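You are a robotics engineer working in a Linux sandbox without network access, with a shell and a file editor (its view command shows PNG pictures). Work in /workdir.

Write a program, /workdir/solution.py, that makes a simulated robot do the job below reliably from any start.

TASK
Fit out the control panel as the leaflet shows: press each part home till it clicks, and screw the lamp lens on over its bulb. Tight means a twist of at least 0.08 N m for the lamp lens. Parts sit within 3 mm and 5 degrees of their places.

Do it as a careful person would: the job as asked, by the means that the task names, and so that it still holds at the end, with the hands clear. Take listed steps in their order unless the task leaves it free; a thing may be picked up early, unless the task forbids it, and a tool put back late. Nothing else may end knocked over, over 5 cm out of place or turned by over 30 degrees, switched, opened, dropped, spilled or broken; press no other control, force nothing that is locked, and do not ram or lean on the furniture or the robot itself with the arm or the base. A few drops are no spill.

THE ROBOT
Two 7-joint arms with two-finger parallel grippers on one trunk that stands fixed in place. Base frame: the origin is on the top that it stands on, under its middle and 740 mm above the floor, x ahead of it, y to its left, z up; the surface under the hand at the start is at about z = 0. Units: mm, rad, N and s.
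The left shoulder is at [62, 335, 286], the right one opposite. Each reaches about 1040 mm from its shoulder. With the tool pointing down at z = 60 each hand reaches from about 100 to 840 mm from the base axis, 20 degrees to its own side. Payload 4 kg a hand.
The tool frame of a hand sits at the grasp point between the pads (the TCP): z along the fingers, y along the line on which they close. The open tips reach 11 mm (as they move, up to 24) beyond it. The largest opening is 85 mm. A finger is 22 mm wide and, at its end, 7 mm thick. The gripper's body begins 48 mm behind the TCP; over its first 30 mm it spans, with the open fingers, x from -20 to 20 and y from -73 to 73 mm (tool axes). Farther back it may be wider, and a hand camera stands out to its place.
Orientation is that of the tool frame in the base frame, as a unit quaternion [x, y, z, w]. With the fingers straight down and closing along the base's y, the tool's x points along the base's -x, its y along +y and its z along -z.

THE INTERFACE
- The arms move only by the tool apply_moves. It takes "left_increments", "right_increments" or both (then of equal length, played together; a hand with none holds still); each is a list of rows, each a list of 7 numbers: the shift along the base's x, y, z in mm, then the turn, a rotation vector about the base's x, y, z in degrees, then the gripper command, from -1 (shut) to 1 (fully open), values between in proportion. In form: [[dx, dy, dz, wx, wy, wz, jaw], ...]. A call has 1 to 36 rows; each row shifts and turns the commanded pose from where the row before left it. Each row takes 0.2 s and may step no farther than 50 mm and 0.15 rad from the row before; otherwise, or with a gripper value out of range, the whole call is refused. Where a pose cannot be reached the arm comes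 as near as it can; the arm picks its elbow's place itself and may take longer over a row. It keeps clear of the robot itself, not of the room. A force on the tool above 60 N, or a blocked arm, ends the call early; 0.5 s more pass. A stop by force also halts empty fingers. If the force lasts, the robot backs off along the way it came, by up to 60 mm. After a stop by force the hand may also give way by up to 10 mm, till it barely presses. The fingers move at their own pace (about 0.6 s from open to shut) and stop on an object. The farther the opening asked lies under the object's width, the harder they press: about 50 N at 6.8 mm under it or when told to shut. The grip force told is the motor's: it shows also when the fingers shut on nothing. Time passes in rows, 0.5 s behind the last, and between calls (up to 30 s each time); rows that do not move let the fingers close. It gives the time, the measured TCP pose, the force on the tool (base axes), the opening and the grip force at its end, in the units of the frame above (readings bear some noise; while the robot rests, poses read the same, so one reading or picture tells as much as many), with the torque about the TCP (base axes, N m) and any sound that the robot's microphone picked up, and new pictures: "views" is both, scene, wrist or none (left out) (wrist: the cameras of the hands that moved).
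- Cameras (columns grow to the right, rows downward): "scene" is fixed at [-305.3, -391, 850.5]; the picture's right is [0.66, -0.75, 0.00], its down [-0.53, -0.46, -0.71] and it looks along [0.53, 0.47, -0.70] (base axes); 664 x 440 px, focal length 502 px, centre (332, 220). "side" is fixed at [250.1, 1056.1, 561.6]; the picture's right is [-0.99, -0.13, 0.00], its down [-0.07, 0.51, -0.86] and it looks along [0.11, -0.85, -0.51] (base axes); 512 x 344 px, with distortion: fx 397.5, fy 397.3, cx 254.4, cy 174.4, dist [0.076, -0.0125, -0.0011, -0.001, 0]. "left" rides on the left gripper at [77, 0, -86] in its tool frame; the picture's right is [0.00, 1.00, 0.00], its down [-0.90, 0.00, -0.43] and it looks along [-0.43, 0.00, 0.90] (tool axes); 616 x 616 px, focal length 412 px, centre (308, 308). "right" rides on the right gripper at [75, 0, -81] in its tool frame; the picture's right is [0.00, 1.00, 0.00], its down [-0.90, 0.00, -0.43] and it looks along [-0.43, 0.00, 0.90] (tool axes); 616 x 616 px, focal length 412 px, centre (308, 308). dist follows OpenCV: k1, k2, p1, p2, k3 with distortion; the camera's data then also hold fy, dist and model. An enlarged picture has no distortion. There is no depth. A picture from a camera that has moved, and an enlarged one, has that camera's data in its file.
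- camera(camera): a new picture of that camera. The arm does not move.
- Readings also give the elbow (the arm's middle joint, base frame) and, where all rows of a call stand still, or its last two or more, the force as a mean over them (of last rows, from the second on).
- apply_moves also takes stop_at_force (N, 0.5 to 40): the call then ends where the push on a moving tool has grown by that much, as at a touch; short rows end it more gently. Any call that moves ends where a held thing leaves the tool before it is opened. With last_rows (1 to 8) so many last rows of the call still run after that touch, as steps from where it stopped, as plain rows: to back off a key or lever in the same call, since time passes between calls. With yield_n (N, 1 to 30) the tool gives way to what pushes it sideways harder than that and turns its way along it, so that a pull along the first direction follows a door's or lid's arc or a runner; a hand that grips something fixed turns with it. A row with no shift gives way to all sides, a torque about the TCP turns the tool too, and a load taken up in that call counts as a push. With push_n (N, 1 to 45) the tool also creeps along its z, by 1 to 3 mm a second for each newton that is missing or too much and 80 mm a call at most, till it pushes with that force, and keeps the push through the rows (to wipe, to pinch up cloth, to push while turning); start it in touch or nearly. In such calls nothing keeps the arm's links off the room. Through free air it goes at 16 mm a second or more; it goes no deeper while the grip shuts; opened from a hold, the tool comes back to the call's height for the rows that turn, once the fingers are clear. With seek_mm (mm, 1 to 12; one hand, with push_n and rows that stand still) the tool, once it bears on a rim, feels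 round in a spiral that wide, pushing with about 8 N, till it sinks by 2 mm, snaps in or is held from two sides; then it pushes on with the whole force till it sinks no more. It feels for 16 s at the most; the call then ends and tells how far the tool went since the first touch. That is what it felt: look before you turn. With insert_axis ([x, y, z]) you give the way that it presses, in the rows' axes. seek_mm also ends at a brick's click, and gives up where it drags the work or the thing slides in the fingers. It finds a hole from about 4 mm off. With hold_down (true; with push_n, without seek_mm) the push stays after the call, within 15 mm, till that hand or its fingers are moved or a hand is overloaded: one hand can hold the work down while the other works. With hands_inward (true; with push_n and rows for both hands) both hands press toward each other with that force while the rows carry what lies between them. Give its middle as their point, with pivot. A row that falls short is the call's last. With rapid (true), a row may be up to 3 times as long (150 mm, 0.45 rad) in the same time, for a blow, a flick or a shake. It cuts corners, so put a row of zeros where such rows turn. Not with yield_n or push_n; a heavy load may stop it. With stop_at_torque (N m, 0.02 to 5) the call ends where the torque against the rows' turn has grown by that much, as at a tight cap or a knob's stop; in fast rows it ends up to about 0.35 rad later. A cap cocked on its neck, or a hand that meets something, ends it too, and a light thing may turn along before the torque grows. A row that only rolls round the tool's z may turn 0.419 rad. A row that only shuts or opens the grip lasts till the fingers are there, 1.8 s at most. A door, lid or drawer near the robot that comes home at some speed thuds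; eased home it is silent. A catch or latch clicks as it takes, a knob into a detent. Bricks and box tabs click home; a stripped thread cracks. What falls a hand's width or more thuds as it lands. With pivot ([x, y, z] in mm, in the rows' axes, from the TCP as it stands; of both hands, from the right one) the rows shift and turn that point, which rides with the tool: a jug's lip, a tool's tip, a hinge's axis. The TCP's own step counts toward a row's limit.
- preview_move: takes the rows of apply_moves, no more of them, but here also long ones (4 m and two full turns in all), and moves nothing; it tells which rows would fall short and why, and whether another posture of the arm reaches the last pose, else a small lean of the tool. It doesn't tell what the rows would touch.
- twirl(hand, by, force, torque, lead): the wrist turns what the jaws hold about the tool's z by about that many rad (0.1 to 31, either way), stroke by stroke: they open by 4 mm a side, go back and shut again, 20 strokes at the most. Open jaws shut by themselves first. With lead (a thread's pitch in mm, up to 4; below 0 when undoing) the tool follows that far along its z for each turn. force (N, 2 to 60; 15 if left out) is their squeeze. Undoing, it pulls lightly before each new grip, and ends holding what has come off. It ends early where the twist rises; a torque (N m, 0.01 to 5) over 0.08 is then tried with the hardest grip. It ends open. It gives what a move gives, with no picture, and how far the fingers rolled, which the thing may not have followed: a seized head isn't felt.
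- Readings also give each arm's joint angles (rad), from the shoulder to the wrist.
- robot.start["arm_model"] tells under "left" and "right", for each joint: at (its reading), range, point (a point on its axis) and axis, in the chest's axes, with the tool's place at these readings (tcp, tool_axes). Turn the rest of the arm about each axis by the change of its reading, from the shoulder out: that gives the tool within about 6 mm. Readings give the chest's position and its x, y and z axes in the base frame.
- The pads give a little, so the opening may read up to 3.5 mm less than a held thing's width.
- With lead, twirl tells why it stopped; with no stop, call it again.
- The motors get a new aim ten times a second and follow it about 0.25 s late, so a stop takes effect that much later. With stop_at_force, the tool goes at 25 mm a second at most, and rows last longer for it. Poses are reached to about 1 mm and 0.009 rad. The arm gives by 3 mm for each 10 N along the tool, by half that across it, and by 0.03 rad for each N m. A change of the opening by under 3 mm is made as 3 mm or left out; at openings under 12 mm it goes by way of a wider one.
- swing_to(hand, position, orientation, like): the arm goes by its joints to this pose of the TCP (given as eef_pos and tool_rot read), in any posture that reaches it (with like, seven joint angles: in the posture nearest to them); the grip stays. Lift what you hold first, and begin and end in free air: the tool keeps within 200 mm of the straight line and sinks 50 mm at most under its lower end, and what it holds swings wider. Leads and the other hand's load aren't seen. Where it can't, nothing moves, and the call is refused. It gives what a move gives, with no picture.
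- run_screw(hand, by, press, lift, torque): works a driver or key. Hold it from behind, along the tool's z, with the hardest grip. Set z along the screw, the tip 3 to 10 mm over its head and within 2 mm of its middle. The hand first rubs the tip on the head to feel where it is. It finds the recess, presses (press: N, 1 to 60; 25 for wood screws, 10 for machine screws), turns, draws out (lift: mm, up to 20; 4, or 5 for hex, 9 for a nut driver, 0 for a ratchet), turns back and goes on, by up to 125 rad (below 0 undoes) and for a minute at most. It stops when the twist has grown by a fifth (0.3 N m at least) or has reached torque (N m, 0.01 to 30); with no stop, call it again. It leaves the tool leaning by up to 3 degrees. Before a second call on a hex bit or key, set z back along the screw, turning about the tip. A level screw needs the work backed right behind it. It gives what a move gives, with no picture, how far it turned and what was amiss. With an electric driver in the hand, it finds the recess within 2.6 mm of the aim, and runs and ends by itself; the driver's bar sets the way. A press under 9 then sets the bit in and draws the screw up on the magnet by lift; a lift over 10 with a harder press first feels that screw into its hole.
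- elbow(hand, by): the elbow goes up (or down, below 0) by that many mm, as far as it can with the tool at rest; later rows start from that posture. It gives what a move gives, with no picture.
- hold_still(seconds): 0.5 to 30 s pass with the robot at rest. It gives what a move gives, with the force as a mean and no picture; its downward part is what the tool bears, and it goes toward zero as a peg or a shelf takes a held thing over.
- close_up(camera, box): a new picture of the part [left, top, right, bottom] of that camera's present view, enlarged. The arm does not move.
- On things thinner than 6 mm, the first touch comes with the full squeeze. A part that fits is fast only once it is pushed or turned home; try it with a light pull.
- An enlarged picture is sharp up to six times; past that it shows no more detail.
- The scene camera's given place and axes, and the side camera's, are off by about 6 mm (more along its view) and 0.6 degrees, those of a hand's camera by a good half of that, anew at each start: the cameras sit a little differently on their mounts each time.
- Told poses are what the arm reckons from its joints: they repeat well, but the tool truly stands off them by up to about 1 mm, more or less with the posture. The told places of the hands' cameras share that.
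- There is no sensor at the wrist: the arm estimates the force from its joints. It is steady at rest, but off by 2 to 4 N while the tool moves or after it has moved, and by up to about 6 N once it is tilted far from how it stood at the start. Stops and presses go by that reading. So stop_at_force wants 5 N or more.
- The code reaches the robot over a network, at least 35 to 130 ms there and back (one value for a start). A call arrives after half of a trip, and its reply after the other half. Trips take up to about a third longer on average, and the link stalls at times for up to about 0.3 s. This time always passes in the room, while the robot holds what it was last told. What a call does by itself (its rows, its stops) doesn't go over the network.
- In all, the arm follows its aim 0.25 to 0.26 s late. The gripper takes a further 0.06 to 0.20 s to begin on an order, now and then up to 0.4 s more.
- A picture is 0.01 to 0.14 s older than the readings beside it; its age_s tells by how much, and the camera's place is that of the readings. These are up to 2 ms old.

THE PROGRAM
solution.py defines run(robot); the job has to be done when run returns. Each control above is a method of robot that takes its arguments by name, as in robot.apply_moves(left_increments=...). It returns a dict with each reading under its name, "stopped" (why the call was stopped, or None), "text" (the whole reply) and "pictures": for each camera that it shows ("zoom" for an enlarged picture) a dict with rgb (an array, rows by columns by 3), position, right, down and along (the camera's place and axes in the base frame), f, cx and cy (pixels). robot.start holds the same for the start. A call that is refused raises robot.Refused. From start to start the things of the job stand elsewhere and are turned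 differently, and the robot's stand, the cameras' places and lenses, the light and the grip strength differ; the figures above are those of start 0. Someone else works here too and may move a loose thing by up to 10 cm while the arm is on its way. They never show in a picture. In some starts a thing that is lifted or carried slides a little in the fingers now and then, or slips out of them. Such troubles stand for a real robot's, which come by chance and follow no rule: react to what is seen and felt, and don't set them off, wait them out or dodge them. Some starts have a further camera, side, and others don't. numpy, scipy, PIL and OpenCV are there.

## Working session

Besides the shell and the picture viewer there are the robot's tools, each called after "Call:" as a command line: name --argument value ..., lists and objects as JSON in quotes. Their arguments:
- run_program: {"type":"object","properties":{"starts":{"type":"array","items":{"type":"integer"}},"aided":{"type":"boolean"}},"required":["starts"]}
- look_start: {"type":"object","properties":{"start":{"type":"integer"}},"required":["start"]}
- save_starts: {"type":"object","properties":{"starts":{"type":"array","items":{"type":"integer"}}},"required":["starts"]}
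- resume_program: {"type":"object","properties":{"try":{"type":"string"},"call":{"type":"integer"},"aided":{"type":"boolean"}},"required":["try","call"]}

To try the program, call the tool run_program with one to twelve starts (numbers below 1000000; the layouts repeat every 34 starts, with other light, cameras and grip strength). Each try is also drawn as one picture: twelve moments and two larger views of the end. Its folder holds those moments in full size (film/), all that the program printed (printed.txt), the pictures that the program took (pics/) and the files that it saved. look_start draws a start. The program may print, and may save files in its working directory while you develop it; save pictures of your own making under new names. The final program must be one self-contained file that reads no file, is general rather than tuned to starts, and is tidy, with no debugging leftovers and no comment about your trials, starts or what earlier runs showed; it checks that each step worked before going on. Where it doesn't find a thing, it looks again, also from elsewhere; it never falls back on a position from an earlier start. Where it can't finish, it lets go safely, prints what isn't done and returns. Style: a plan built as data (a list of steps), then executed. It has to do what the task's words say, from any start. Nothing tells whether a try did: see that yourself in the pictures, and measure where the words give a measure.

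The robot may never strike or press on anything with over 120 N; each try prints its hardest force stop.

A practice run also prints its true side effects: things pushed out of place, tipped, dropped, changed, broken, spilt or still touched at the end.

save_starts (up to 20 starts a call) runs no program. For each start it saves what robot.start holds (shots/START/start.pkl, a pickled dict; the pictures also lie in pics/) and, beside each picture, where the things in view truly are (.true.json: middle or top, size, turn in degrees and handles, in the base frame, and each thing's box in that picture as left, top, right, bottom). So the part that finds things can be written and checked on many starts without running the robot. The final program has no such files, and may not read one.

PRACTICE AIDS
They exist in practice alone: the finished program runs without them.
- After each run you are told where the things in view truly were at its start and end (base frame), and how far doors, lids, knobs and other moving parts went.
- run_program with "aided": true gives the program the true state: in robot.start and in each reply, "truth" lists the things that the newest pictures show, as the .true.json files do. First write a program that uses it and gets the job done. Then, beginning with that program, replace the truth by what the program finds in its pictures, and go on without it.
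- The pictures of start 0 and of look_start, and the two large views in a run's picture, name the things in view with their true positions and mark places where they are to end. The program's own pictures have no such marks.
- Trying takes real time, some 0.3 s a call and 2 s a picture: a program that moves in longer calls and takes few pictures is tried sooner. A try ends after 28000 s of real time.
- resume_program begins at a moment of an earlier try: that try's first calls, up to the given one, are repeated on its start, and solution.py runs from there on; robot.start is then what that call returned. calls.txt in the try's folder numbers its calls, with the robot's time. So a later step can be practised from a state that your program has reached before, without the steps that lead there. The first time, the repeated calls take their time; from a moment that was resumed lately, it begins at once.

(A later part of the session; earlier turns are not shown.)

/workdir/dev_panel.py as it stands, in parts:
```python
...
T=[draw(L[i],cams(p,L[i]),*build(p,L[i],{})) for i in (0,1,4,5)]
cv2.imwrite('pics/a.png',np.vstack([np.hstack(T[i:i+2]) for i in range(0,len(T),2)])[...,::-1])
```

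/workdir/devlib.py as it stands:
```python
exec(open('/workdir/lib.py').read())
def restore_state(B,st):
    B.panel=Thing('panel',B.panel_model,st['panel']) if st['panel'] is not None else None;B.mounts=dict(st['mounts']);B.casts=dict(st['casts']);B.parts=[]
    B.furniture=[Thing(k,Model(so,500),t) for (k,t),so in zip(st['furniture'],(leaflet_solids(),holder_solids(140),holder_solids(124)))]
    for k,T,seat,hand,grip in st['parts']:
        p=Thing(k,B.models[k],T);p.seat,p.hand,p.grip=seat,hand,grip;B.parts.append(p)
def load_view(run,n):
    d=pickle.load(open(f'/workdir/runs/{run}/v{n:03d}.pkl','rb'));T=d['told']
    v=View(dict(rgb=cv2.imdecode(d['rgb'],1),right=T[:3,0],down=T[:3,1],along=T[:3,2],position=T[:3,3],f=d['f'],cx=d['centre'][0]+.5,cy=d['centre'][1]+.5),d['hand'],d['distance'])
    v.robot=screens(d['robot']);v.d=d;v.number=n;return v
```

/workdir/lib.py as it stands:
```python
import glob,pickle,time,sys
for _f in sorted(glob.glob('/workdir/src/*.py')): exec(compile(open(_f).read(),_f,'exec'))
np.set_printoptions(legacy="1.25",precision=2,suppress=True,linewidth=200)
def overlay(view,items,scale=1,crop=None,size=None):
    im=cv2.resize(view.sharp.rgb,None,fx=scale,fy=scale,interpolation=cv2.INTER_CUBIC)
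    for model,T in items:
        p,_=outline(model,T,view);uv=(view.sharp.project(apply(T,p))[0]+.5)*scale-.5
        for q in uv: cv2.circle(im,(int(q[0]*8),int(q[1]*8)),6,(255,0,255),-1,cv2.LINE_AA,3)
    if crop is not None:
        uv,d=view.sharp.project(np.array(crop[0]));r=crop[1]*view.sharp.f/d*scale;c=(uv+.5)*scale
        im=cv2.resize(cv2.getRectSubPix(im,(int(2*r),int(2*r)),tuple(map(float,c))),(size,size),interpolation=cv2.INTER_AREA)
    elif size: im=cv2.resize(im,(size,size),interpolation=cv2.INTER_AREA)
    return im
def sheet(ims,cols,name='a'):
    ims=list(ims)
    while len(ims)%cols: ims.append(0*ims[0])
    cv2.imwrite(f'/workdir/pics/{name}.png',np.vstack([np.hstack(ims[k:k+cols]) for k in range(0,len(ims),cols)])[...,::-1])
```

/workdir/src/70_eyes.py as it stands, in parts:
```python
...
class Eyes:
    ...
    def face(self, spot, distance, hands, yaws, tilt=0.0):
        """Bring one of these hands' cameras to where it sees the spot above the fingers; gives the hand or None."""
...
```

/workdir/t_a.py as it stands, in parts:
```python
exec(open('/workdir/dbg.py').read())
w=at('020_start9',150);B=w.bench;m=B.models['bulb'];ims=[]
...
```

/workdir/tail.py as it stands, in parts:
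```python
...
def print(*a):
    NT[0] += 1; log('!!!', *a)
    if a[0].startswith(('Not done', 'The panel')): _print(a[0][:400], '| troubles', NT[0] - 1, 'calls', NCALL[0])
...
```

```bash
cd /workdir && cat src/40_models.py; cat dbg.py x_drop.py tail.py
```

```text
class Solid:
    """A convex piece of one material. A crease is two ends and the two faces' normals."""

    def __init__(self, corners, material, creases=(), rounding=0.0, crisp=True):
        self.corners, self.material, self.crisp = np.asarray(corners, float), material, crisp
        self.creases = np.array(creases, float).reshape(-1, 4, 3)
        self.low, self.high = self.corners.min(0), self.corners.max(0)
        self.block = block((self.low + self.high) / 2, self.high - self.low, rounding)
        self.hull = ConvexHull(self.corners)
        facings = np.unique(self.hull.equations[:, :3].round(6) + 0.0, axis=0)
        self.facings = facings if len(facings) < 36 else FACINGS
        self.reach = (self.corners @ self.facings.T).max(0)

    def entry(self, eye, rays, shrink=0.0):
        """How far along each ray the solid begins; infinite where the ray misses it."""
        rate = rays @ self.facings.T
        rate[np.abs(rate) < 1e-9] = 1e-9
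        t = (self.reach - shrink - self.facings @ eye) / rate
        near = np.where(rate < 0, t, -np.inf).max(1)
        far = np.where(rate > 0, t, np.inf).min(1)
        return np.where((near < far) & (near > 0), near, np.inf)

    def contains(self, points, margin=0.0):
        return (points @ self.hull.equations[:, :3].T + self.hull.equations[:, 3] < margin).all(1)

    def surface(self, count, rng):
        """Evenly spread points on the solid, and its normals there."""
        corners = self.corners[self.hull.simplices]
        area = np.linalg.norm(np.cross(corners[:, 1] - corners[:, 0], corners[:, 2] - corners[:, 0]), axis=1)
        faces = rng.choice(len(area), 3 * count + 40, p=area / area.sum())
        pool = (corners[faces] * rng.dirichlet(np.ones(3), len(faces))[..., None]).sum(1)
        spaced = pool + 0.3 * math.sqrt(self.hull.area / count) * self.hull.equations[faces, :3]
        chosen, distance = [], np.full(len(pool), np.inf)
        for _ in range(count):
            chosen.append(distance.argmax())
            distance = np.minimum(distance, ((spaced - spaced[chosen[-1]]) ** 2).sum(1))
        return pool[chosen], self.hull.equations[faces[chosen], :3]


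def box(material, x, y, z, size, rounding=0.0, crisp=True):
    """A box with its underside's middle at x, y, z."""
    half = np.array(size, float) / 2
    middle = np.array([x, y, z + half[2]])
    octant = unit([[1, 0, 0], [0, 1, 0], [0, 0, 1], [2, 1, 0], [1, 2, 0], [0, 2, 1], [0, 1, 2],
                   [1, 0, 2], [2, 0, 1], [1, 1, 1]]) if rounding else np.zeros((1, 3))
    corners = (CORNERS[:, None] * (half - rounding + rounding * octant)).reshape(-1, 3)
    creases = []
    for (a, b, c), s, t in itertools.product(((X, Y, Z), (Y, Z, X), (Z, X, Y)), (-1, 1), (-1, 1)):
        edge = middle + (s * a + t * b) * (half - 0.29 * rounding)
        creases.append([edge - c * (half - rounding), edge + c * (half - rounding), s * a, t * b])
    return Solid(middle + corners, material, creases if min(size) > 1.2 and rounding < 2.1 else (), rounding, crisp)


def lathe(material, x, y, profile, rims=(), sides=32):
    """A round solid from (radius, z) pairs; rims are the profile's points that show as creases."""
    a = np.arange(sides) * 2 * math.pi / sides
    out = np.column_stack([np.cos(a), np.sin(a), 0 * a])
    rings = [out * r + [x, y, z] for r, z in profile]
    creases = []
    for k in rims:
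        face = -Z if k == 0 else Z
        creases += [[rings[k][i - 1], rings[k][i], unit(out[i - 1] + out[i]), face] for i in range(sides)]
    rounding = 0.4 * min(2 * max(r for r, _ in profile), profile[-1][1] - profile[0][1])
    return Solid(np.vstack(rings), material, creases, rounding)


def disc(material, x, y, z, radius, height):
    return lathe(material, x, y, [(radius, z), (radius, z + height)], rims=(0, 1) if height > 1.2 else ())


def pin(x, y, radius, length):
    return lathe("metal", x, y, [(0.3 * radius, -length), (radius, 1.4 * radius - length), (radius, 0)], sides=12)


def contour(solids, eye, ahead, count=0, spacing=0.0):
    """Points on the edges that show from the eye, by count or spacing; the edges' directions; the length per point."""
    axes, segments, owners = frame(ahead, SKEW), [], []
    for k, solid in enumerate(solids):
        local = (solid.corners - eye) @ axes
        ring = solid.corners[cv2.convexHull((1e3 * local[:, :2] / local[:, 2:]).astype(np.float32), returnPoints=False)[:, 0]]
        facing = (unit(eye - solid.creases[:, :1]) * solid.creases[:, 2:]).sum(2).min(1) > 0.15
        segments += [np.stack([ring, np.roll(ring, -1, 0)], 1), solid.creases[facing, :2]]
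        owners += [k if solid.crisp else -1] * (len(ring) + facing.sum())
    starts, ends = np.vstack(segments).swapaxes(0, 1)
    length = np.linalg.norm(np.cross(ends - starts, unit(starts - eye)), axis=1) * (np.array(owners) >= 0) + 1e-9
    run = np.r_[0, np.cumsum(length)]
    count = count or int(run[-1] / spacing) + 1
    places = (np.arange(count) + 0.5) * run[-1] / count
    i = np.searchsorted(run, places) - 1
    points = starts[i] + ((places - run[i]) / length[i])[:, None] * (ends - starts)[i]
    owners, shown, near = np.array(owners)[i], np.ones(count, bool), 1 - 0.4 / np.linalg.norm(points - eye, axis=1)
    for k, solid in enumerate(solids):
        shown &= (owners == k) | (solid.entry(eye, points - eye, 0.02) > near)
    return points, unit(ends - starts)[i], shown * run[-1] / count


class Model:
    """A rigid thing made of solids, with points on its faces and edges by which a pose is judged."""

    DIRECTIONS = sphere_points(150).astype(np.float32)

    def __init__(self, solids, count=0, upright=False):
        self.solids, self.upright = solids, upright
        self.corners = np.vstack([s.corners for s in solids])
        self.low, self.high = self.corners.min(0), self.corners.max(0)
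        body = np.vstack([s.corners for s in solids if s.material == solids[0].material])
        self.middle, self.size = (body.min(0) + body.max(0)) / 2, np.ptp(body, axis=0)
        self.radius = np.linalg.norm(self.corners - self.middle, axis=1).max()
        self.blocks = np.array([s.block for s in solids if (s.high - s.low).min() > 0.5])
        if count:
            self.spread(count)

    def spread(self, count):
        rng, total, samples = np.random.default_rng(1), sum(s.hull.area for s in self.solids), []
        for k, solid in enumerate(self.solids):
            number = max(8, round(count * solid.hull.area / total))
            points, normals = solid.surface(number, rng)
            bare = ~np.any([s.contains(points + 0.02 * normals) for s in self.solids], axis=0)
            area = solid.hull.area / number * (2.5 if solid.hull.area < 0.08 * total and count < 500 else 1)
            samples += [(*p, *n, area, k) for p, n in zip(points[bare], normals[bare])]
        samples = np.array(samples, np.float32)
        self.points, self.normals, self.areas, owners = samples[:, :3], samples[:, 3:6], samples[:, 6], samples[:, 7]
        self.materials = np.array([MATERIALS.index(self.solids[int(k)].material) for k in owners], np.int32)
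        eyes = self.middle + 8 * self.radius * self.DIRECTIONS
        self.shown = np.tile(self.areas, (len(eyes), 1))
        for k, solid in enumerate(self.solids):
            for shown, eye in zip(self.shown, eyes):
                shown[(owners != k) & (solid.entry(eye, self.points - eye, 0.01) < 1)] = 0
        edges = zip(*(contour(self.solids, eye, self.middle - eye, count // 2) for eye in eyes))
        self.edges, self.tangents, self.lengths = (np.array(e, np.float32) for e in edges)


LEAFLET_TOP = np.array([148.0, 0.0, 265.0])
RELAY_HOLES = list(itertools.product((-8, 8), (-5.5, 5.5)))
TIMER_HOLES = [(-10, -11), (-10, 11), (12, 0)]
PLUG_HOLES = [(0, -12), (0, 0), (0, 12)]
SEATS = {
    "link plug": [(68, -48, 24), (68, -118, 24)],
    "fuse": [(68, 125, 26), (68, 73, 26), (68, 21, 26)],
    "timer": [(-10, -84, 26)],
    "relay": [(-10, 125, 26), (-10, 69, 26), (-10, 13, 26)],
    "bulb": [(-76, 122, 38.8)],
    "lens": [(-76, 122, 28)],
    "green button": [(-76, 42, 30)],
    "black button": [(-76, -38, 30)],
    "red button": [(-76, -118, 30)],
}


def panel_solids():
    """The panel, with the origin under its middle and the bar of buttons toward -x."""
    solids = [box("grey", 0, 0, 0, (231.4, 319, 4), crisp=False), box("dark", -83.9, 0, 4, (63.8, 314, 22.3), 1),
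              box("white", -105, 0, 26.3, (18, 312, 0.05)), box("grey", 24, 0, 4, (9.6, 300, 14)),
              box("white", -10, 0, 4, (33.3, 300, 3.8)), box("grey", 114.3, 0, 0, (2.8, 320, 15.5))]
    for s in (-1, 1):
        solids.append(box("grey", 0, s * 158.6, 0, (231.4, 2.8, 15.5)))
        for x in (-90, 90):
            solids += [box("grey", x, s * 171, 0, (26, 24, 3)), disc("metal", x, s * 172.5, 3, 7.2, 8)]
    for kind, material, size, holes, radius in (("relay", "dark", (46, 28), RELAY_HOLES, 2.9),
                                                ("timer", "dark", (50, 48), TIMER_HOLES, 3.4),
                                                ("link plug", "green", (18, 42), PLUG_HOLES, 2.7),
                                                ("fuse", "white", (70, 30), [], 0)):
        for x, y, z in SEATS[kind]:
            solids.append(box(material, x, y, 4, (*size, z - 4)))
            solids += [disc("dark", x + dx, y + dy, z, radius, 0.05) for dx, dy in holes]
    solids += [box("dark", x + dx, y, z, (12.6, 5, 0.05)) for x, y, z in SEATS["fuse"] for dx in (-17, 17)]
    for x, y, _ in SEATS["green button"] + SEATS["black button"] + SEATS["red button"]:
        solids += [disc("metal", x, y, 26.3, 16, 3.7), lathe("white", x, y, [(5, 30), (5, 36.8), (3.4, 38.3)])]
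    x, y, z = SEATS["bulb"][0]
    return solids + [disc("metal", x, y, 26.3, 16, 1.7), disc("dark", x, y, 28, 10, z - 28), disc("dark", x, y, z, 5.9, 0.05)]


def part_solids():
    """The parts as they stand when fitted, with the origin in the middle of the face that they sit on."""
    button = [(13.5, 0), (13.5, 14.8), (12, 16.2)]
    return {
        "link plug": [box("green", 0, 0, 0, (14, 38, 19), 0.8)] + [pin(x, y, 1.2, 8.8) for x, y in PLUG_HOLES]
        + [disc("metal", x, y, 19, 2.4, 0.4) for x, y in PLUG_HOLES],
        "fuse": [box("porcelain", 0, 0, 0, (54, 24, 11), 2), box("porcelain", 0, 0, 11, (44, 18, 17), 3),
                 box("maroon", 0, 0, 28, (18, 7, 0.2))] + [box("brass", x, 0, -10.5, (9, 2.7, 10.5)) for x in (-17, 17)],
        "timer": [box("beige", 0, 0, 0, (44, 44, 45.5), 1.5), box("dial", 0, 0, 45.5, (40, 40, 0.1)),
                  disc("dark", 2.3, 0, 45.5, 10.6, 4), box("maroon", -22, 0, 30, (0.2, 36, 12))]
        + [pin(x, y, 1.7, 9.3) for x, y in TIMER_HOLES],
        "relay": [box("blue", 0, 0, 5, (28, 22, 31), 1.3), box("dark", 0, 0, 0, (28, 22, 5)),
                  box("orange", 0, 0, 36, (12, 8, 0.1))]
        + [pin(x, y, 1.5, 8.2) for x, y in RELAY_HOLES],
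        "bulb": [lathe("white", 0, 0, [(7, 0), (7, 10.8), (5.5, 14), (3, 15.4)], rims=(0,)),
                 lathe("metal", 0, 0, [(3, -9), (4.5, -7), (4.5, 0)])],
        "lens": [lathe("orange", 0, 0, [(14.5, 0), (14.5, 27.8), (13, 31.8), (7, 34.7), (1, 35.2)], rims=(0,))],
        "green button": [lathe("green", 0, 0, button, rims=(1,)), disc("green", 0, 0, -0.05, 6.5, 0.05)],
        "black button": [lathe("dark", 0, 0, button, rims=(1,)), disc("dark", 0, 0, -0.05, 6.5, 0.05)],
        "red button": [lathe("red", 0, 0, [(19.5, 8.8), (20, 9.3), (20, 17.6), (16, 20.8), (10, 23), (1, 24)], rims=(0,)),
                       lathe("red", 0, 0, [(11.4, 0), (11.4, 8.8)], rims=(0,)), disc("red", 0, 0, -0.05, 6.5, 0.05)],
    }


def holder_solids(depth):
    return [box("pine", 0, 0, 0, (depth, 160, 18))]


def leaflet_solids():
    """A sheet that leans back over a base, with the middle of its foot at the origin."""
    sheet = [(x + dx, y, z) for x, z in ((0, 0), (LEAFLET_TOP[0], LEAFLET_TOP[2])) for y in (-210, 210) for dx in (0, 2)]
    sheet, axes = Solid(sheet, "paper"), frame(LEAFLET_TOP, Y)
    sheet.block = block(LEAFLET_TOP / 2 + 17 * axes[:, 0], (40, 432, np.linalg.norm(LEAFLET_TOP) + 12), 0, axes)
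    return [sheet, box("paper", 97, 0, 0, (192, 420, 1))]
exec(open('/workdir/devlib.py').read());exec(open('/workdir/fake.py').read())
import os
def at(run,call):
    while not os.path.exists(f'/workdir/runs/{run}/ck/{call}.pkl'): call-=1
    st,jaw,exits,barred,*rd=pickle.load(open(f'/workdir/runs/{run}/ck/{call}.pkl','rb'))
    r=Fake(int(run.split('start')[1])%34);w=Work(r);restore_state(w.bench,st);w.rig.jaw=jaw
    if rd: w.rig.reading=r.r=dict(r.r,**rd[0])
    for p in w.bench.parts:
        if p.hand: w.rig.loads[p.hand]=p
    return w
def part_of(w,kind): return w.bench.loose(kind)[0]
_plan2 = plan
def plan():
    return [s for s in _plan2() if 'button' in s.name or 'survey' in s.name or 'clear' in s.name]
DROPPED = collections.Counter()
_offer = Work.offer
def offer(self, part, home):
    if DROPPED[part.kind] < 2:
        DROPPED[part.kind] += 1
        rig, hand = self.rig, part.hand
        spots = apply(self.bench.panel.pose, grid_of(range(-180, 160, 20), range(-420, 421, 20), [0]).reshape(-1, 3))
        free = clearance(rod(spots, spots + 80 * Z, 1)[:, None], np.vstack([self.bench.obstacles(), TRUNK, rig.columns]), 110)
        done = False
        for k in np.argsort(-free + RANDOM.uniform(0, 20, len(free)))[:25]:
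            for yaw in RANDOM.permutation(range(0, 360, 45)):
                R = turn(Z, yaw) @ turn(Y, 100 if DROPPED[part.kind] == 1 else 75) @ DOWN
                tool = pose(R, spots[k] + Z * 150)
                if R[2, 0] > 0 and rig.posture_for(hand, [tool], rig.fixed()):
                    try: rig.visit(hand, [tool]); done = True; break
                    except Trouble: pass
            if done: break
        log('  TEST DROP', part.kind, done, part.middle.round())
        rig.set_jaw(hand, 85)
        rig.loads.pop(hand); part.hand = None; self.bench.lose(part)
        raise Trouble('test drop')
    return _offer(self, part, home)
Work.offer = offer


# ---- dev tail ----
import pickle, time, traceback, os, functools
np.set_printoptions(legacy="1.25", precision=2, suppress=True, linewidth=220)
LOGF = open('log.txt', 'w', buffering=1)
_print = print
def log(*a): _print(*a, file=LOGF)
NT = [0]
def print(*a):
    NT[0] += 1; log('!!!', *a)
    if a[0].startswith(('Not done', 'The panel')): _print(a[0][:400], '| troubles', NT[0] - 1, 'calls', NCALL[0])
_call = Rig.call
NCALL = [0]; TRUTH = {}; NV = [0]; WORK = []
NAME={'porcelain fuse':'fuse','link plug':'link plug','blue relay':'relay','brake timer':'timer','pilot bulb':'bulb','lamp lens':'lens','green button head':'green button','black button head':'black button','red button head':'red button'}
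def call(self, control, **k):
    try: r = _call(self, control, **k)
    except Trouble as e:
        log('  REFUSED', control, k.get('hand'), np.array(k.get('like', 0)), str(e)[-80:]); raise
    NCALL[0] += 1
    if NCALL[0] > 1400: raise SystemExit('call cap')
    if control != 'hold_still' or r.get('heard'):
        h = k.get('hand') or ('left' if 'left_increments' in k else 'right')
        rows = np.array(k.get(h + '_increments', np.zeros((0, 7))))
        extra = {a: b for a, b in k.items() if 'increments' not in a and a not in ('hand', 'like', 'position', 'orientation', 'insert_axis')}
        want = ''
        if len(rows): want = f'd{rows[:, :3].sum(0).round(1)} n{len(rows)} jaw{(rows[-1, 6] + 1) * 42.6:.0f}'
        log(f"  [{NCALL[0]} {r['clock']:.0f}s] {control[:5]} {h} {want} {extra or ''} -> {self.tool(h)[:3, 3].round(1)} F{self.force(h).round(0)} w{self.width(h):.1f}/{r[h + '_finger_force']:.0f} {(r['stopped'] or '')[:110].replace('the force on the tool changed by as much as was asked', 'TOUCH')} {[(a, r[a]) for a in r if a not in self.robot.start and a != 'truth' and 'allow a turn' not in a and 'mean force' not in a and 'stopped' not in a] or ''}")
    if any('out of reach' in a for a in r): log('   JOINTS', self.joints('left'), self.joints('right'))
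    checkpoint(self)
    return r
def checkpoint(rig):
    if WORK: pickle.dump((state_of(WORK[0].bench), rig.jaw, rig.exits, rig.barred, {k: v for k, v in rig.reading.items() if k not in ('pictures', 'truth', 'text')}), open(f'ck/{NCALL[0]}.pkl', 'wb'))
Rig.call = call
_look = Eyes.look
def look(self, hand, spot=None, radius=0.0):
    cu = self.rig.robot.close_up
    class Spy:
        def __getattr__(s, n): return getattr(rob, n)
        def close_up(s, **k): r = cu(**k); TRUTH['now'] = r.get('truth') or []; return r
    rob = self.rig.robot; self.rig.robot = Spy()
    try: v = _look(self, hand, spot, radius)
    finally: self.rig.robot = rob
    NCALL[0] += 1; NV[0] += 1; v.number = NV[0]; v.truth = TRUTH['now']
    c = v.sharp
    pickle.dump(dict(rgb=cv2.imencode('.png', c.rgb)[1], told=v.told, f=c.f, centre=c.centre, hand=hand, distance=v.f / v.scale, robot=self.rig.own_blocks(), tools={h: self.rig.tool(h) for h in HANDS}, state=state_of(self.bench), spot=spot, truth=v.truth, call=NCALL[0]), open(f'v{NV[0]:03d}.pkl', 'wb'))
    log(f'  view {NV[0]} {hand} {None if spot is None else spot.round()}')
    return v
Eyes.look = look
def truth_of(part):
    c = apply(part.pose, (part.model.low + part.model.high) / 2)
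    o = [t for t in TRUTH.get('now', []) if NAME.get(t['name']) == part.kind]
    if not o: return ''
    t = min(o, key=lambda t: np.linalg.norm(c - t['centre']))
    return f"TRUTH off {(c - t['centre']).round(1)} tilt {angle_between(part.pose[:3, 2], Z):.0f}/{t['tilt']}"
def state_of(b):
    return dict(panel=b.panel and b.panel.pose, mounts=b.mounts, casts=b.casts, furniture=[(f.kind, f.pose) for f in b.furniture], parts=[(p.kind, p.pose, p.seat, p.hand, p.grip) for p in b.parts], leads=b.leads)
def overlay(view, items):
    im = view.sharp.rgb.copy()
    for model, T in items:
        p, _ = outline(model, T, view); uv = view.sharp.project(apply(T, p))[0]
        for q in uv: cv2.circle(im, (int(q[0] * 8), int(q[1] * 8)), 7, (255, 0, 255), -1, cv2.LINE_AA, 3)
    return im
LAST = {}
_trust = Bench.trust
def trust(model, T, share, views):
    t = _trust(model, T, share, views); LAST.update(trust=t, share=share, T=T, views=views, model=model); LAST.setdefault('all', []).append((t, share, model, T)); return t
Bench.trust = staticmethod(trust)
def wrap(name, cls=None):
    cls = cls or Work; f = getattr(cls, name)
    @functools.wraps(f)
    def g(self, part, *a, **k):
        old = part.pose; LAST.pop('trust', None); r = 'RAISED'
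        if name in ('pick_up', 'pass_over', 'put_down', 'tamp', 'drag', 'make_room'): log(f' > {name} {part.kind} {part.middle.round()} {part.hand}')
        try: r = f(self, part, *a, **k); return r
        finally:
            if name in ('inspect', 'inspect_held', 'sits') and 'trust' in LAST:
                vs = LAST['views']; T = LAST['T']
                log(f"  {name} {part.kind} v{[v.number for v in vs]} trust {LAST['trust']:.2f} share {LAST['share']:.2f} moved {(apply(T, part.model.middle) - apply(old, part.model.middle)).round(1)} turned {turn_between(old, tidied(part.kind, T, old)):.1f} {truth_of(part)} {'' if r is None else r if isinstance(r, str) else round(r, 1)}")
                for v in vs: cv2.imwrite(f'o{v.number:03d}.jpg', overlay(v, [(part.model, T)])[..., ::-1])
            if name == 'grasp': log(f"  grasp {part.kind} {a[0]} w{a[1]['width']:.0f} merit {a[1]['merit']:.2f} fits {a[1]['fits']} slant {slant_of(self.rig.tool(a[0])):.0f} {r}")
            if name == 'aim' and not isinstance(r, str): log(f"  aim {part.kind} shift {(r[:3, 3] - a[0][:3, 3]).round(1)} tool {(r @ part.grip['pose'])[:3, 3].round(1)} slant {slant_of(part.grip['pose']):.0f}")
    setattr(cls, name, g)
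for _n in ('inspect', 'inspect_held', 'sits', 'pick_up', 'pass_over', 'put_down', 'tamp', 'grasp', 'aim', 'drag', 'make_room'): wrap(_n)
_fp = Bench.find_parts
def find_parts(self, views):
    old = list(self.parts); LAST['all'] = []; t0 = time.process_time(); r = _fp(self, views)
    tr = lambda p: max([e[0] for e in LAST['all'] if e[2] is p.model and np.linalg.norm(e[3][:3, 3] - p.pose[:3, 3]) < 0.1] or [0])
    log(f'  find_parts v{views[0].number}-{views[-1].number} {time.process_time() - t0:.0f}s', '; '.join(f'{p.kind} {p.middle.round()} {tr(p):.2f}' for p in self.parts if p not in old), 'MISSING', [k for k in SEATS if self.missing(k)], 'FAINT', [(p.kind, *p.middle.round()) for p in r if self.missing(p.kind)][:8])
    return r
_cf = Eyes.confirm
def confirm(self, finds):
    old = list(self.bench.parts); LAST['all'] = []; _cf(self, finds)
    if LAST['all']: log('  confirm', [(round(e[0], 2), round(e[1], 2)) for e in LAST['all']], [(p.kind, *p.middle.round()) for p in self.bench.parts if p not in old])
Eyes.confirm = confirm
Bench.find_parts = find_parts
_lose = Bench.lose
def lose(self, part): log('  LOSE', part.kind, part.middle.round()); _lose(self, part)
Bench.lose = lose
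_carry = carry_out
def carry_out(work, step):
    log(f'===== {step.name} cpu {time.process_time():.0f} call {NCALL[0]}')
    try: return _carry(work, step)
    except Exception: log(traceback.format_exc()); raise
os.makedirs('ck', exist_ok=True)
RESUME = None
_init = Work.__init__
def init(w, robot):
    if RESUME:
        src, call = RESUME; now = robot.start; robot.start = pickle.load(open(f'/workdir/runs/{src}/start.pkl', 'rb'))
    pickle.dump(dict(robot.start), open('start.pkl', 'wb'))
    _init(w, robot); b = w.bench; WORK.append(w)
    if RESUME:
        c = call
        while not os.path.exists(f'/workdir/runs/{src}/ck/{c}.pkl'): c -= 1
        st, w.rig.jaw, w.rig.exits, w.rig.barred, *_ = pickle.load(open(f'/workdir/runs/{src}/ck/{c}.pkl', 'rb')); w.rig.reading = now; NCALL[0] = call
        b.panel = Thing('panel', b.panel_model, st['panel']); b.mounts = st['mounts']; b.casts = st['casts']; b.leads = st['leads']
        b.furniture = [Thing(k, Model(so, 500), t) for (k, t), so in zip(st['furniture'], (leaflet_solids(), holder_solids(140), holder_solids(124)))]
        for k, T, seat, hand, grip in st['parts']:
            p = Thing(k, b.models[k], T); p.seat, p.hand, p.grip = seat, hand, grip; b.parts.append(p)
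            if hand: w.rig.loads[hand] = p
Work.__init__ = init
_plan = plan
def plan():
    steps = _plan()
    if RESUME:
        b = WORK[0].bench; done = {(p.kind, p.seat) for p in b.parts}
        steps = [s for s in steps[1:] if s.arguments[:2] not in done]
    return steps
```

```bash
cd /workdir && cat src/60_rig.py; cat devlib.py | head -60
```

```text
HANDS = ("left", "right")
OTHER = {"left": "right", "right": "left"}
SIDE = {"left": 1, "right": -1}
ARM_MARGIN = 18.0
TRAVEL_MARGIN = 22.0
ARM_GAP = 45.0
PARKING = ((330, 560, 340), (130, 720, 380), (420, 380, 420), (-120, 640, 420), (-280, 480, 420))
LOW_AIR = block((350, 0, 0), (1600, 2800, 90))


class Trouble(Exception):
    """A step did not go as planned; the cost is how much of the patience for that step it uses up."""

    cost = 1


class Missing(Trouble):
    """A thing is nowhere to be seen."""

    cost = 5


class Cramped(Trouble):
    """The fingers have no room to take a part."""


class Shortfall(Trouble):
    """An arm stopped short of its aim without touching anything."""


class Refusal(Trouble):
    """The robot would not make a call."""


def between(start, end, step=40.0, twist=0.13):
    """Evenly spaced poses along a straight move, without its start."""
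    way = end[:3, 3] - start[:3, 3]
    spin = Rotation.from_matrix(end[:3, :3] @ start[:3, :3].T).as_rotvec()
    count = max(1, math.ceil(max(np.linalg.norm(way) / step, np.linalg.norm(spin) / twist)))
    return [pose(Rotation.from_rotvec(spin * k / count).as_matrix() @ start[:3, :3], start[:3, 3] + way * k / count)
            for k in range(1, count + 1)]


def alike(A, B, mm, degrees):
    return np.linalg.norm(A[:3, 3] - B[:3, 3]) < mm and turn_between(A, B) < degrees


class Rig:
    """The robot's readings, and moves that keep clear of the room and of the other arm."""

    def __init__(self, robot, room):
        self.robot, self.room, self.reading = robot, room, robot.start
        chest = pose(np.array(robot.start["chest axes"]).T, robot.start["chest position"])
        self.arms = {hand: Arm(robot.start["arm_model"][hand], chest) for hand in HANDS}
        self.columns = np.array([rod(arm.shoulder * [1, 1, 0], arm.shoulder * [1, 1, 0.7], 56) for arm in self.arms.values()]
                                + [block(arm.shoulder - 15 * Z, (116, 124, 150), 56) for arm in self.arms.values()])
        self.jaw = {hand: OPEN for hand in HANDS}
        self.loads, self.exits, self.barred, self.clicks = {}, {}, [], 0

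    def call(self, control, **arguments):
        try:
            self.reading = getattr(self.robot, control)(**arguments)
        except self.robot.Refused as refusal:
            raise Refusal(f"{control} was refused: {refusal}") from None
        self.clicks += any(sound in str(self.reading.get("heard")) for sound in ("snap", "click"))
        for hand, part in self.loads.items():
            part.pose = self.tool(hand) @ inverse(part.grip["pose"])
        return self.reading

    def holds(self, hand):
        """Whether the fingers still stand on the part that they took."""
        return hand in self.loads and self.width(hand) > max(0.6 * self.loads[hand].grip["width"], self.loads[hand].grip["width"] - 9)

    def check_loads(self):
        for hand, part in self.loads.items():
            if not self.holds(hand):
                raise Trouble(f"the {part.kind} has left the {hand} hand")

    def tool(self, hand):
        return pose(Rotation.from_quat(self.reading[hand + "_tool_rot"]).as_matrix(), self.reading[hand + "_eef_pos"])

    def joints(self, hand):
        return np.array(self.reading[hand + "_joint angles"])

    def width(self, hand):
        return float(self.reading[hand + "_grip_width"])

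    def force(self, hand):
        return np.array(self.reading[hand + "_force"])

    def links(self, hand, q):
        """Upper arm, forearm and wrist as blocks, and the tool poses, for a batch of postures."""
        points, _, tool = self.arms[hand].forward(q)
        shoulder, elbow, wrist, flange = (points[:, k] for k in (1, 3, 5, 6))
        upper = shoulder + 0.35 * (elbow - shoulder)
        return np.stack([rod(upper, elbow, 58), rod(elbow, wrist, 50), rod(wrist, flange + 30 * unit(wrist - flange), 47)], 1), tool

    def hand_blocks(self, hand):
        load = [placed(inverse(part.grip["pose"]), part.model.blocks) for holder, part in self.loads.items() if holder == hand]
        return np.vstack([gripper_blocks(np.clip(self.width(hand), 0, OPEN))] + load)

    def body(self, hand, q):
        links, tool = self.links(hand, q)
        return np.concatenate([links, placed(tool, self.hand_blocks(hand))], 1)

    def own_blocks(self):
        """The whole robot as it stands, without what it holds."""
        return np.vstack([TRUNK, self.columns] + [self.links(hand, self.joints(hand))[0][0] for hand in HANDS]
                         + [placed(self.tool(hand), gripper_blocks(np.clip(self.width(hand), 0, OPEN))) for hand in HANDS])

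    def fixed(self, hand=None):
        """What stands in a hand's way; without a hand, everything but the arms."""
        blocks = [self.room(), TRUNK, self.columns]
        if hand:
            blocks.append(self.body(OTHER[hand], self.joints(OTHER[hand]))[0])
        return np.vstack(blocks)

    def link_room(self, hand, q, fixed):
        links, tool = self.links(hand, q)
        folded = pair_gaps(links[:, 0], rod(tool[:, :3, 3], tool[:, :3, 3] - 130 * tool[:, :3, 2], 65))
        return np.minimum(clearance(links, fixed, ARM_MARGIN + 1), folded)

    def follow(self, hand, q, chain, fixed, slack=0.09):
        """The postures in which straight moves through the chain can be made from its first pose."""
        arm, first, poses = self.arms[hand], q, [chain[0]]
        for end in chain[1:]:
            poses += between(poses[-1], end, 25.0, 0.2)
        for k, target in enumerate(poses):
            if not len(q):
                break
            q, good = arm.settle(q, target, 2 if k else 0)
            good &= (arm.slack(q) > slack) & (self.link_room(hand, q, fixed) > ARM_MARGIN)
            q, first = q[good], first[good]
        return first

    def effort(self, hand, q, start=None):
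        """The cost of swinging to these postures, with tight joints and a low elbow charged."""
        arm = self.arms[hand]
        change = np.abs(q - (self.joints(hand) if start is None else start))
        elbow = arm.forward(q)[0][:, 3]
        return (change.max(1) + 0.15 * change.sum(1) + 5 * np.maximum(0.35 - arm.slack(q), 0)
                + 0.15 * (np.abs(q[:, 2]) + np.abs(q[:, 4]))
                + np.maximum(480 - elbow[:, 2], 0) / 100 + np.maximum(-40 - elbow[:, 0], 0) / 100)

    def posture_for(self, hand, chain, fixed, start=None):
        """The cheapest posture for a chain of straight moves with its cost, or None."""
        if any(hand == other and alike(target, tool, 15, 12) for other, tool in self.barred for target in chain):
            return None
        q = self.follow(hand, self.arms[hand].postures(chain[0], 0.12), chain, fixed)
        if not len(q):
            return None
        cost = self.effort(hand, q, start)
        return cost.min(), q[cost.argmin()]

    def path_clear(self, hand, path, fixed):
        """Whether a path keeps its margin; near ends that lie closer than that, a little less."""
        body = self.body(hand, path)
        room = np.minimum(clearance(body, np.vstack([fixed, LOW_AIR]), TRAVEL_MARGIN + 1), self.link_room(hand, path, fixed[:0]) + 5)
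        run = np.r_[0, np.cumsum(np.linalg.norm(np.diff(body[..., :3], axis=0), axis=2).max(1))]
        need = np.minimum(room[0] - 1.5 + 0.08 * run, room[-1] - 1.5 + 0.08 * (run[-1] - run))
        return bool((room >= np.minimum(need, TRAVEL_MARGIN)).all()) and room[-1] > 0

    @staticmethod
    def swing_path(start, end):
        return np.linspace(start, end, 2 + int(np.abs(end - start).max() / 0.04))

    def toll(self, hand, start, end, fixed):
        """What a swing costs beyond its length: a part should be carried low, and nothing may be in the way."""
        path = self.swing_path(start, end)
        if not self.path_clear(hand, path, fixed):
            return np.inf
        return (hand in self.loads) * max(self.arms[hand].forward(path)[2][:, 2, 3].max() - 280, 0) / 60

    def route(self, hand, goal, fixed):
        """Postures that lead to the goal by clear swings, or None."""
        arm, start = self.arms[hand], self.joints(hand)
        if self.toll(hand, start, goal, fixed) == 0:
            return [goal]
        share = np.r_[np.zeros(4), np.ones(4), RANDOM.uniform(0, 1, 200)][:, None]
        stops = start + share * (goal - start)
        stops[8:] += RANDOM.normal(0, 0.45, (200, 7))
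        tools = arm.forward(stops)[2]
        places = tools[:, :3, 3]
        places[8::2] = places[0] + share[8::2] * (places[4] - places[0]) + RANDOM.normal(0, 50, (100, 3))
        places[8:, 2] = np.maximum(places[8:, 2], np.tile([170, 250], 100))
        places[:8] += np.tile([[0, 0, 70], [0, 0, 150], [70, 0, 100], [-70, 0, 100]], (2, 1))
        stops, good = arm.settle(stops, tools, 8)
        stops = stops[good & (arm.slack(stops) > 0.12)]
        if len(stops):
            stops = stops[clearance(self.body(hand, stops), fixed, 40) > TRAVEL_MARGIN + 5][:80]
        nodes = np.vstack([start, goal, stops])
        cost, checked, best = np.abs(nodes[:, None] - nodes).max(2) + 0.3, set(), None
        for _ in range(300):
            length, before = dijkstra(cost, indices=0, return_predecessors=True)
            if not np.isfinite(length[1]) or best and best[0] < length[1] + 0.5:
                break
            chain = [1]
            while chain[0]:
                chain.insert(0, before[chain[0]])
            for a, b in zip(chain, chain[1:]):
                if (a, b) not in checked:
                    checked.add((a, b))
                    cost[a, b] += self.toll(hand, nodes[a], nodes[b], fixed)
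                if np.isinf(cost[a, b]):
                    break
            else:
                total = cost[chain[:-1], chain[1:]].sum()
                best = (total, chain) if not best or total < best[0] else best
        return best and list(nodes[best[1][1:]])

    def swing(self, hand, goal):
        """Swing by the joints, in pieces that stay near a straight line."""
        start = self.joints(hand)
        tools = self.arms[hand].forward(self.swing_path(start, goal))[2]
        places = tools[:, :3, 3]
        stray = np.linalg.norm(places - np.linspace(places[0], places[-1], len(places)), axis=1).max()
        if stray < 150 and places[:, 2].min() > min(places[0, 2], places[-1, 2]) - 30:
            try:
                self.call("swing_to", hand=hand, position=places[-1].tolist(), like=goal.tolist(),
                          orientation=Rotation.from_matrix(tools[-1, :3, :3]).as_quat().tolist())
                return self.arrived(hand, tools[-1])
            except Refusal:
                if np.abs(goal - start).max() < 0.5:
                    return self.glide(hand, tools[-1])
        self.swing(hand, (start + goal) / 2)
        return self.swing(hand, goal)

    def arrived(self, hand, target):
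        self.check_loads()
        if self.reading["stopped"] or not alike(self.tool(hand), target, 6, 3):
            self.barred.append((hand, target))
            trouble = Trouble if self.reading["stopped"] else Shortfall
            raise trouble(f"the {hand} hand didn't get to {np.round(target[:3, 3])}: {self.reading['stopped'] or 'out of reach'}")

    def straight_posture(self, hand, goal, fixed):
        """The posture in which a straight move to the goal would end: a batch of one, or of none if the way is bad."""
        arm, path = self.arms[hand], [self.joints(hand)]
        for target in between(self.tool(hand), goal, 20.0, 0.1):
            q, good = arm.settle(path[-1], target, 2)
            if not good[0] or arm.slack(q[0]) < min(0.12, arm.slack(path[0])) or np.abs(q[0] - path[-1]).max() > 0.22:
                return q[:0]
            path.append(q[0])
        return q[:int(self.path_clear(hand, np.array(path), fixed))]

    def travel(self, hand, chain, gap, shunned=()):
        """Go to the chain's first pose, if there is a way and a posture with this gap from the other arm and from
        the blocks that are shunned."""
        fixed, other = self.fixed(hand), np.vstack([self.body(OTHER[hand], self.joints(OTHER[hand]))[0], *shunned])
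        poses = np.array(chain[:1] + between(chain[0], chain[-1], 20.0))
        wide = np.vstack([fixed, grown(other, max(gap - ARM_MARGIN, 0))])
        best = self.posture_for(hand, chain, wide)
        if not best or clearance(placed(poses, self.hand_blocks(hand)), other, 2 * ARM_GAP).min() < gap:
            return False
        end = self.straight_posture(hand, chain[0], fixed)
        if (len(self.follow(hand, end, chain, wide))
                and self.effort(hand, end, end[0])[0] < self.effort(hand, best[1][None], best[1])[0] + 0.6):
            self.glide(hand, chain[0])
            return True
        stops = self.route(hand, best[1], fixed)
        for stop in stops or []:
            self.swing(hand, stop)
        return bool(stops)

    def visit(self, hand, chain, meeting=False):
        """Go to the chain's first pose in a posture that allows straight moves through the rest. The other
        hand makes way, unless the two are to meet."""
        for attempt, gap in enumerate([-np.inf] if meeting else [ARM_GAP, ARM_GAP, ARM_GAP / 2]):
            try:
                if attempt:
                    self.park(OTHER[hand], chain, attempt - 1)
                if self.travel(hand, chain, gap):
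                    return
            except Shortfall:
                self.barred.pop()
        self.barred.append((hand, chain[-1]))
        raise Trouble(f"the {hand} hand finds no way to {np.round(chain[0][:3, 3])}")

    def park(self, hand, chain=(), attempt=0):
        """Put a hand aside, away from the other one and from where that one has to go."""
        fixed, busy, options = self.fixed(), [self.body(OTHER[hand], self.joints(OTHER[hand]))[0]], []
        if need := len(chain) and self.posture_for(OTHER[hand], chain, fixed):
            busy += [self.body(OTHER[hand], need[1])[0], *placed(np.array(chain), self.hand_blocks(OTHER[hand]))]
        for (rank, (x, y, z)), yaw in itertools.product(enumerate(PARKING), range(0, 360, 90)):
            target = pose(turn(Z, yaw) @ DOWN, (x, SIDE[hand] * y, z))
            if len(q := self.follow(hand, self.arms[hand].postures(target, 0.12), [target], fixed)):
                room = clearance(self.body(hand, q), np.vstack(busy), 150)
                cost = self.effort(hand, q) + rank * (0.5 - 0.7 * attempt) - room / 25 + np.maximum(ARM_GAP + 10 - room, 0) / 5
                options.append((cost.min(), target, np.clip(room[cost.argmin()] - 8, ARM_MARGIN, ARM_GAP + 10)))
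        return any(self.travel(hand, [target], gap, busy) for _, target, gap in sorted(options, key=lambda option: option[0])[:5])

    def rows(self, hand, poses):
        rows, last = [], self.tool(hand)
        for target in poses:
            spin = Rotation.from_matrix(target[:3, :3] @ last[:3, :3].T).as_rotvec(degrees=True)
            jaw = np.clip(self.jaw[hand] / 42.6 - 1, -1, 1) if self.jaw[hand] < OPEN else 1.0
            rows.append([*map(float, target[:3, 3] - last[:3, 3]), *map(float, spin), float(jaw)])
            last = target
        return rows

    def play(self, hand, poses, **options):
        self.call("apply_moves", **{hand + "_increments": self.rows(hand, poses)}, **options)
        self.check_loads()

    def glide(self, hand, target):
        for _ in range(2):
            self.play(hand, between(self.tool(hand), target)[:36])
            if self.reading["stopped"] or alike(self.tool(hand), target, 3, 2):
                break
        self.arrived(hand, target)

    def feel(self, hand, target, force, step=5.0):
        """Move slowly till the hand is there or touches something; gives the distance that is left."""
        self.play(hand, between(self.tool(hand), target, step)[-36:], stop_at_force=force)
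        return np.linalg.norm(self.tool(hand)[:3, 3] - target[:3, 3])

    def press(self, hand, force, way=(0, 0, 0), **options):
        """Push straight down with this force for a moment, at rest or along a way."""
        poses = [shift(*np.multiply(way, share)) @ self.tool(hand) for share in np.linspace(0, 1, 8 + int(np.linalg.norm(way) / 3))]
        self.play(hand, poses, push_n=force, insert_axis=[0, 0, -1], **options)

    def mind_exit(self, hand, outer, inner):
        """Note the straight way out, from an inner pose to an outer one, of a tight place that the hand enters."""
        way = unit(outer[:3, 3] - inner[:3, 3])
        self.exits[hand] = way, way @ outer[:3, 3]

    def withdraw(self, hand):
        """Leave a tight place by its way out; slowly at first, in case something is caught."""
        if hand in self.exits:
            (way, level), tool = self.exits[hand], self.tool(hand)
            length = level - way @ tool[:3, 3]
            if length > 20 and self.feel(hand, shift(*way * 15) @ tool, 25) > 3 and self.reading["stopped"]:
                raise Trouble(f"the {hand} hand is caught")
            self.glide(hand, shift(*way * length) @ tool)
            del self.exits[hand]

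    def set_jaw(self, hand, opening):
        opening = float(np.clip(opening, 0, OPEN))
        if abs(opening - self.jaw[hand]) > 0.5:
            self.jaw[hand] = opening
            self.play(hand, [self.tool(hand)])
        return self.width(hand)

    def twirl(self, hand, by, **options):
        reading = self.call("twirl", hand=hand, by=by, force=15, **options)
        self.jaw[hand] = self.width(hand)
        return reading
exec(open('/workdir/lib.py').read())
def restore_state(B,st):
    B.panel=Thing('panel',B.panel_model,st['panel']) if st['panel'] is not None else None;B.mounts=dict(st['mounts']);B.casts=dict(st['casts']);B.parts=[]
    B.furniture=[Thing(k,Model(so,500),t) for (k,t),so in zip(st['furniture'],(leaflet_solids(),holder_solids(140),holder_solids(124)))]
    for k,T,seat,hand,grip in st['parts']:
        p=Thing(k,B.models[k],T);p.seat,p.hand,p.grip=seat,hand,grip;B.parts.append(p)
def load_view(run,n):
    d=pickle.load(open(f'/workdir/runs/{run}/v{n:03d}.pkl','rb'));T=d['told']
    v=View(dict(rgb=cv2.imdecode(d['rgb'],1),right=T[:3,0],down=T[:3,1],along=T[:3,2],position=T[:3,3],f=d['f'],cx=d['centre'][0]+.5,cy=d['centre'][1]+.5),d['hand'],d['distance'])
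    v.robot=screens(d['robot']);v.d=d;v.number=n;return v
```

```bash
cd /workdir
cat > t_flip0.py <<'E'
exec(open('/workdir/dbg.py').read())
ims=[]
for run,ns in (('023_start2',(31,285,288,19,52)),('023_start4',(48,134,135,136,19,23,33,38)),('023_start27',(39,)),('023_start9',(29,))):
    for n in ns:
        v=load_view(run,n); c=v.sharp; im=c.rgb
        print(run,n,im.shape,v.d['spot'].round(),[(t['name'],t['tilt']) for t in v.d['truth'] if np.linalg.norm(np.array(t['centre'])-v.d['spot'])<25] )
        h,w=im.shape[:2]; im=im[h//2-h//5:h//2+h//5,w//2-w//5:w//2+w//5]
        im=cv2.resize(im,(280,280),interpolation=cv2.INTER_CUBIC); cv2.putText(im,f'{run[4:]} v{n}',(3,14),0,.5,(255,255,0),1); ims.append(im)
cv2.imwrite('pics/a.png',np.vstack([np.hstack(ims[i:i+5]) for i in (0,5,10)])[...,::-1])
E
python3 t_flip0.py
```

```text
023_start2 31 (616, 616, 3) [ 355. -206.   10.] [('green button head', 180)]
023_start2 285 (616, 616, 3) [160.  41.  10.] [('green button head', 180)]
023_start2 288 (616, 616, 3) [159.  40.  10.] [('green button head', 180)]
023_start2 19 (616, 616, 3) [161.  78.   8.] [('green button head', 0)]
023_start2 52 (616, 616, 3) [ 131. -267.    8.] [('black button head', 0)]
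023_start4 48 (616, 616, 3) [418. 202.  10.] [('black button head', 180)]
023_start4 134 (616, 616, 3) [339. 254.  26.] [('black button head', 180)]
023_start4 135 (616, 616, 3) [421. 410.   9.] [('black button head', 180)]
023_start4 136 (616, 616, 3) [422. 411.   8.] [('black button head', 180)]
023_start4 19 (616, 616, 3) [100. -81.   8.] [('green button head', 0)]
023_start4 23 (616, 616, 3) [556. 456.   8.] [('green button head', 0)]
023_start4 33 (616, 616, 3) [ 213. -321.    8.] [('black button head', 0)]
023_start4 38 (616, 616, 3) [582. 418.   8.] [('black button head', 0)]
023_start27 39 (616, 616, 3) [400. 412.   9.] [('black button head', 180)]
023_start9 29 (616, 616, 3) [ 94. 544.  10.] [('green button head', 180)]
```

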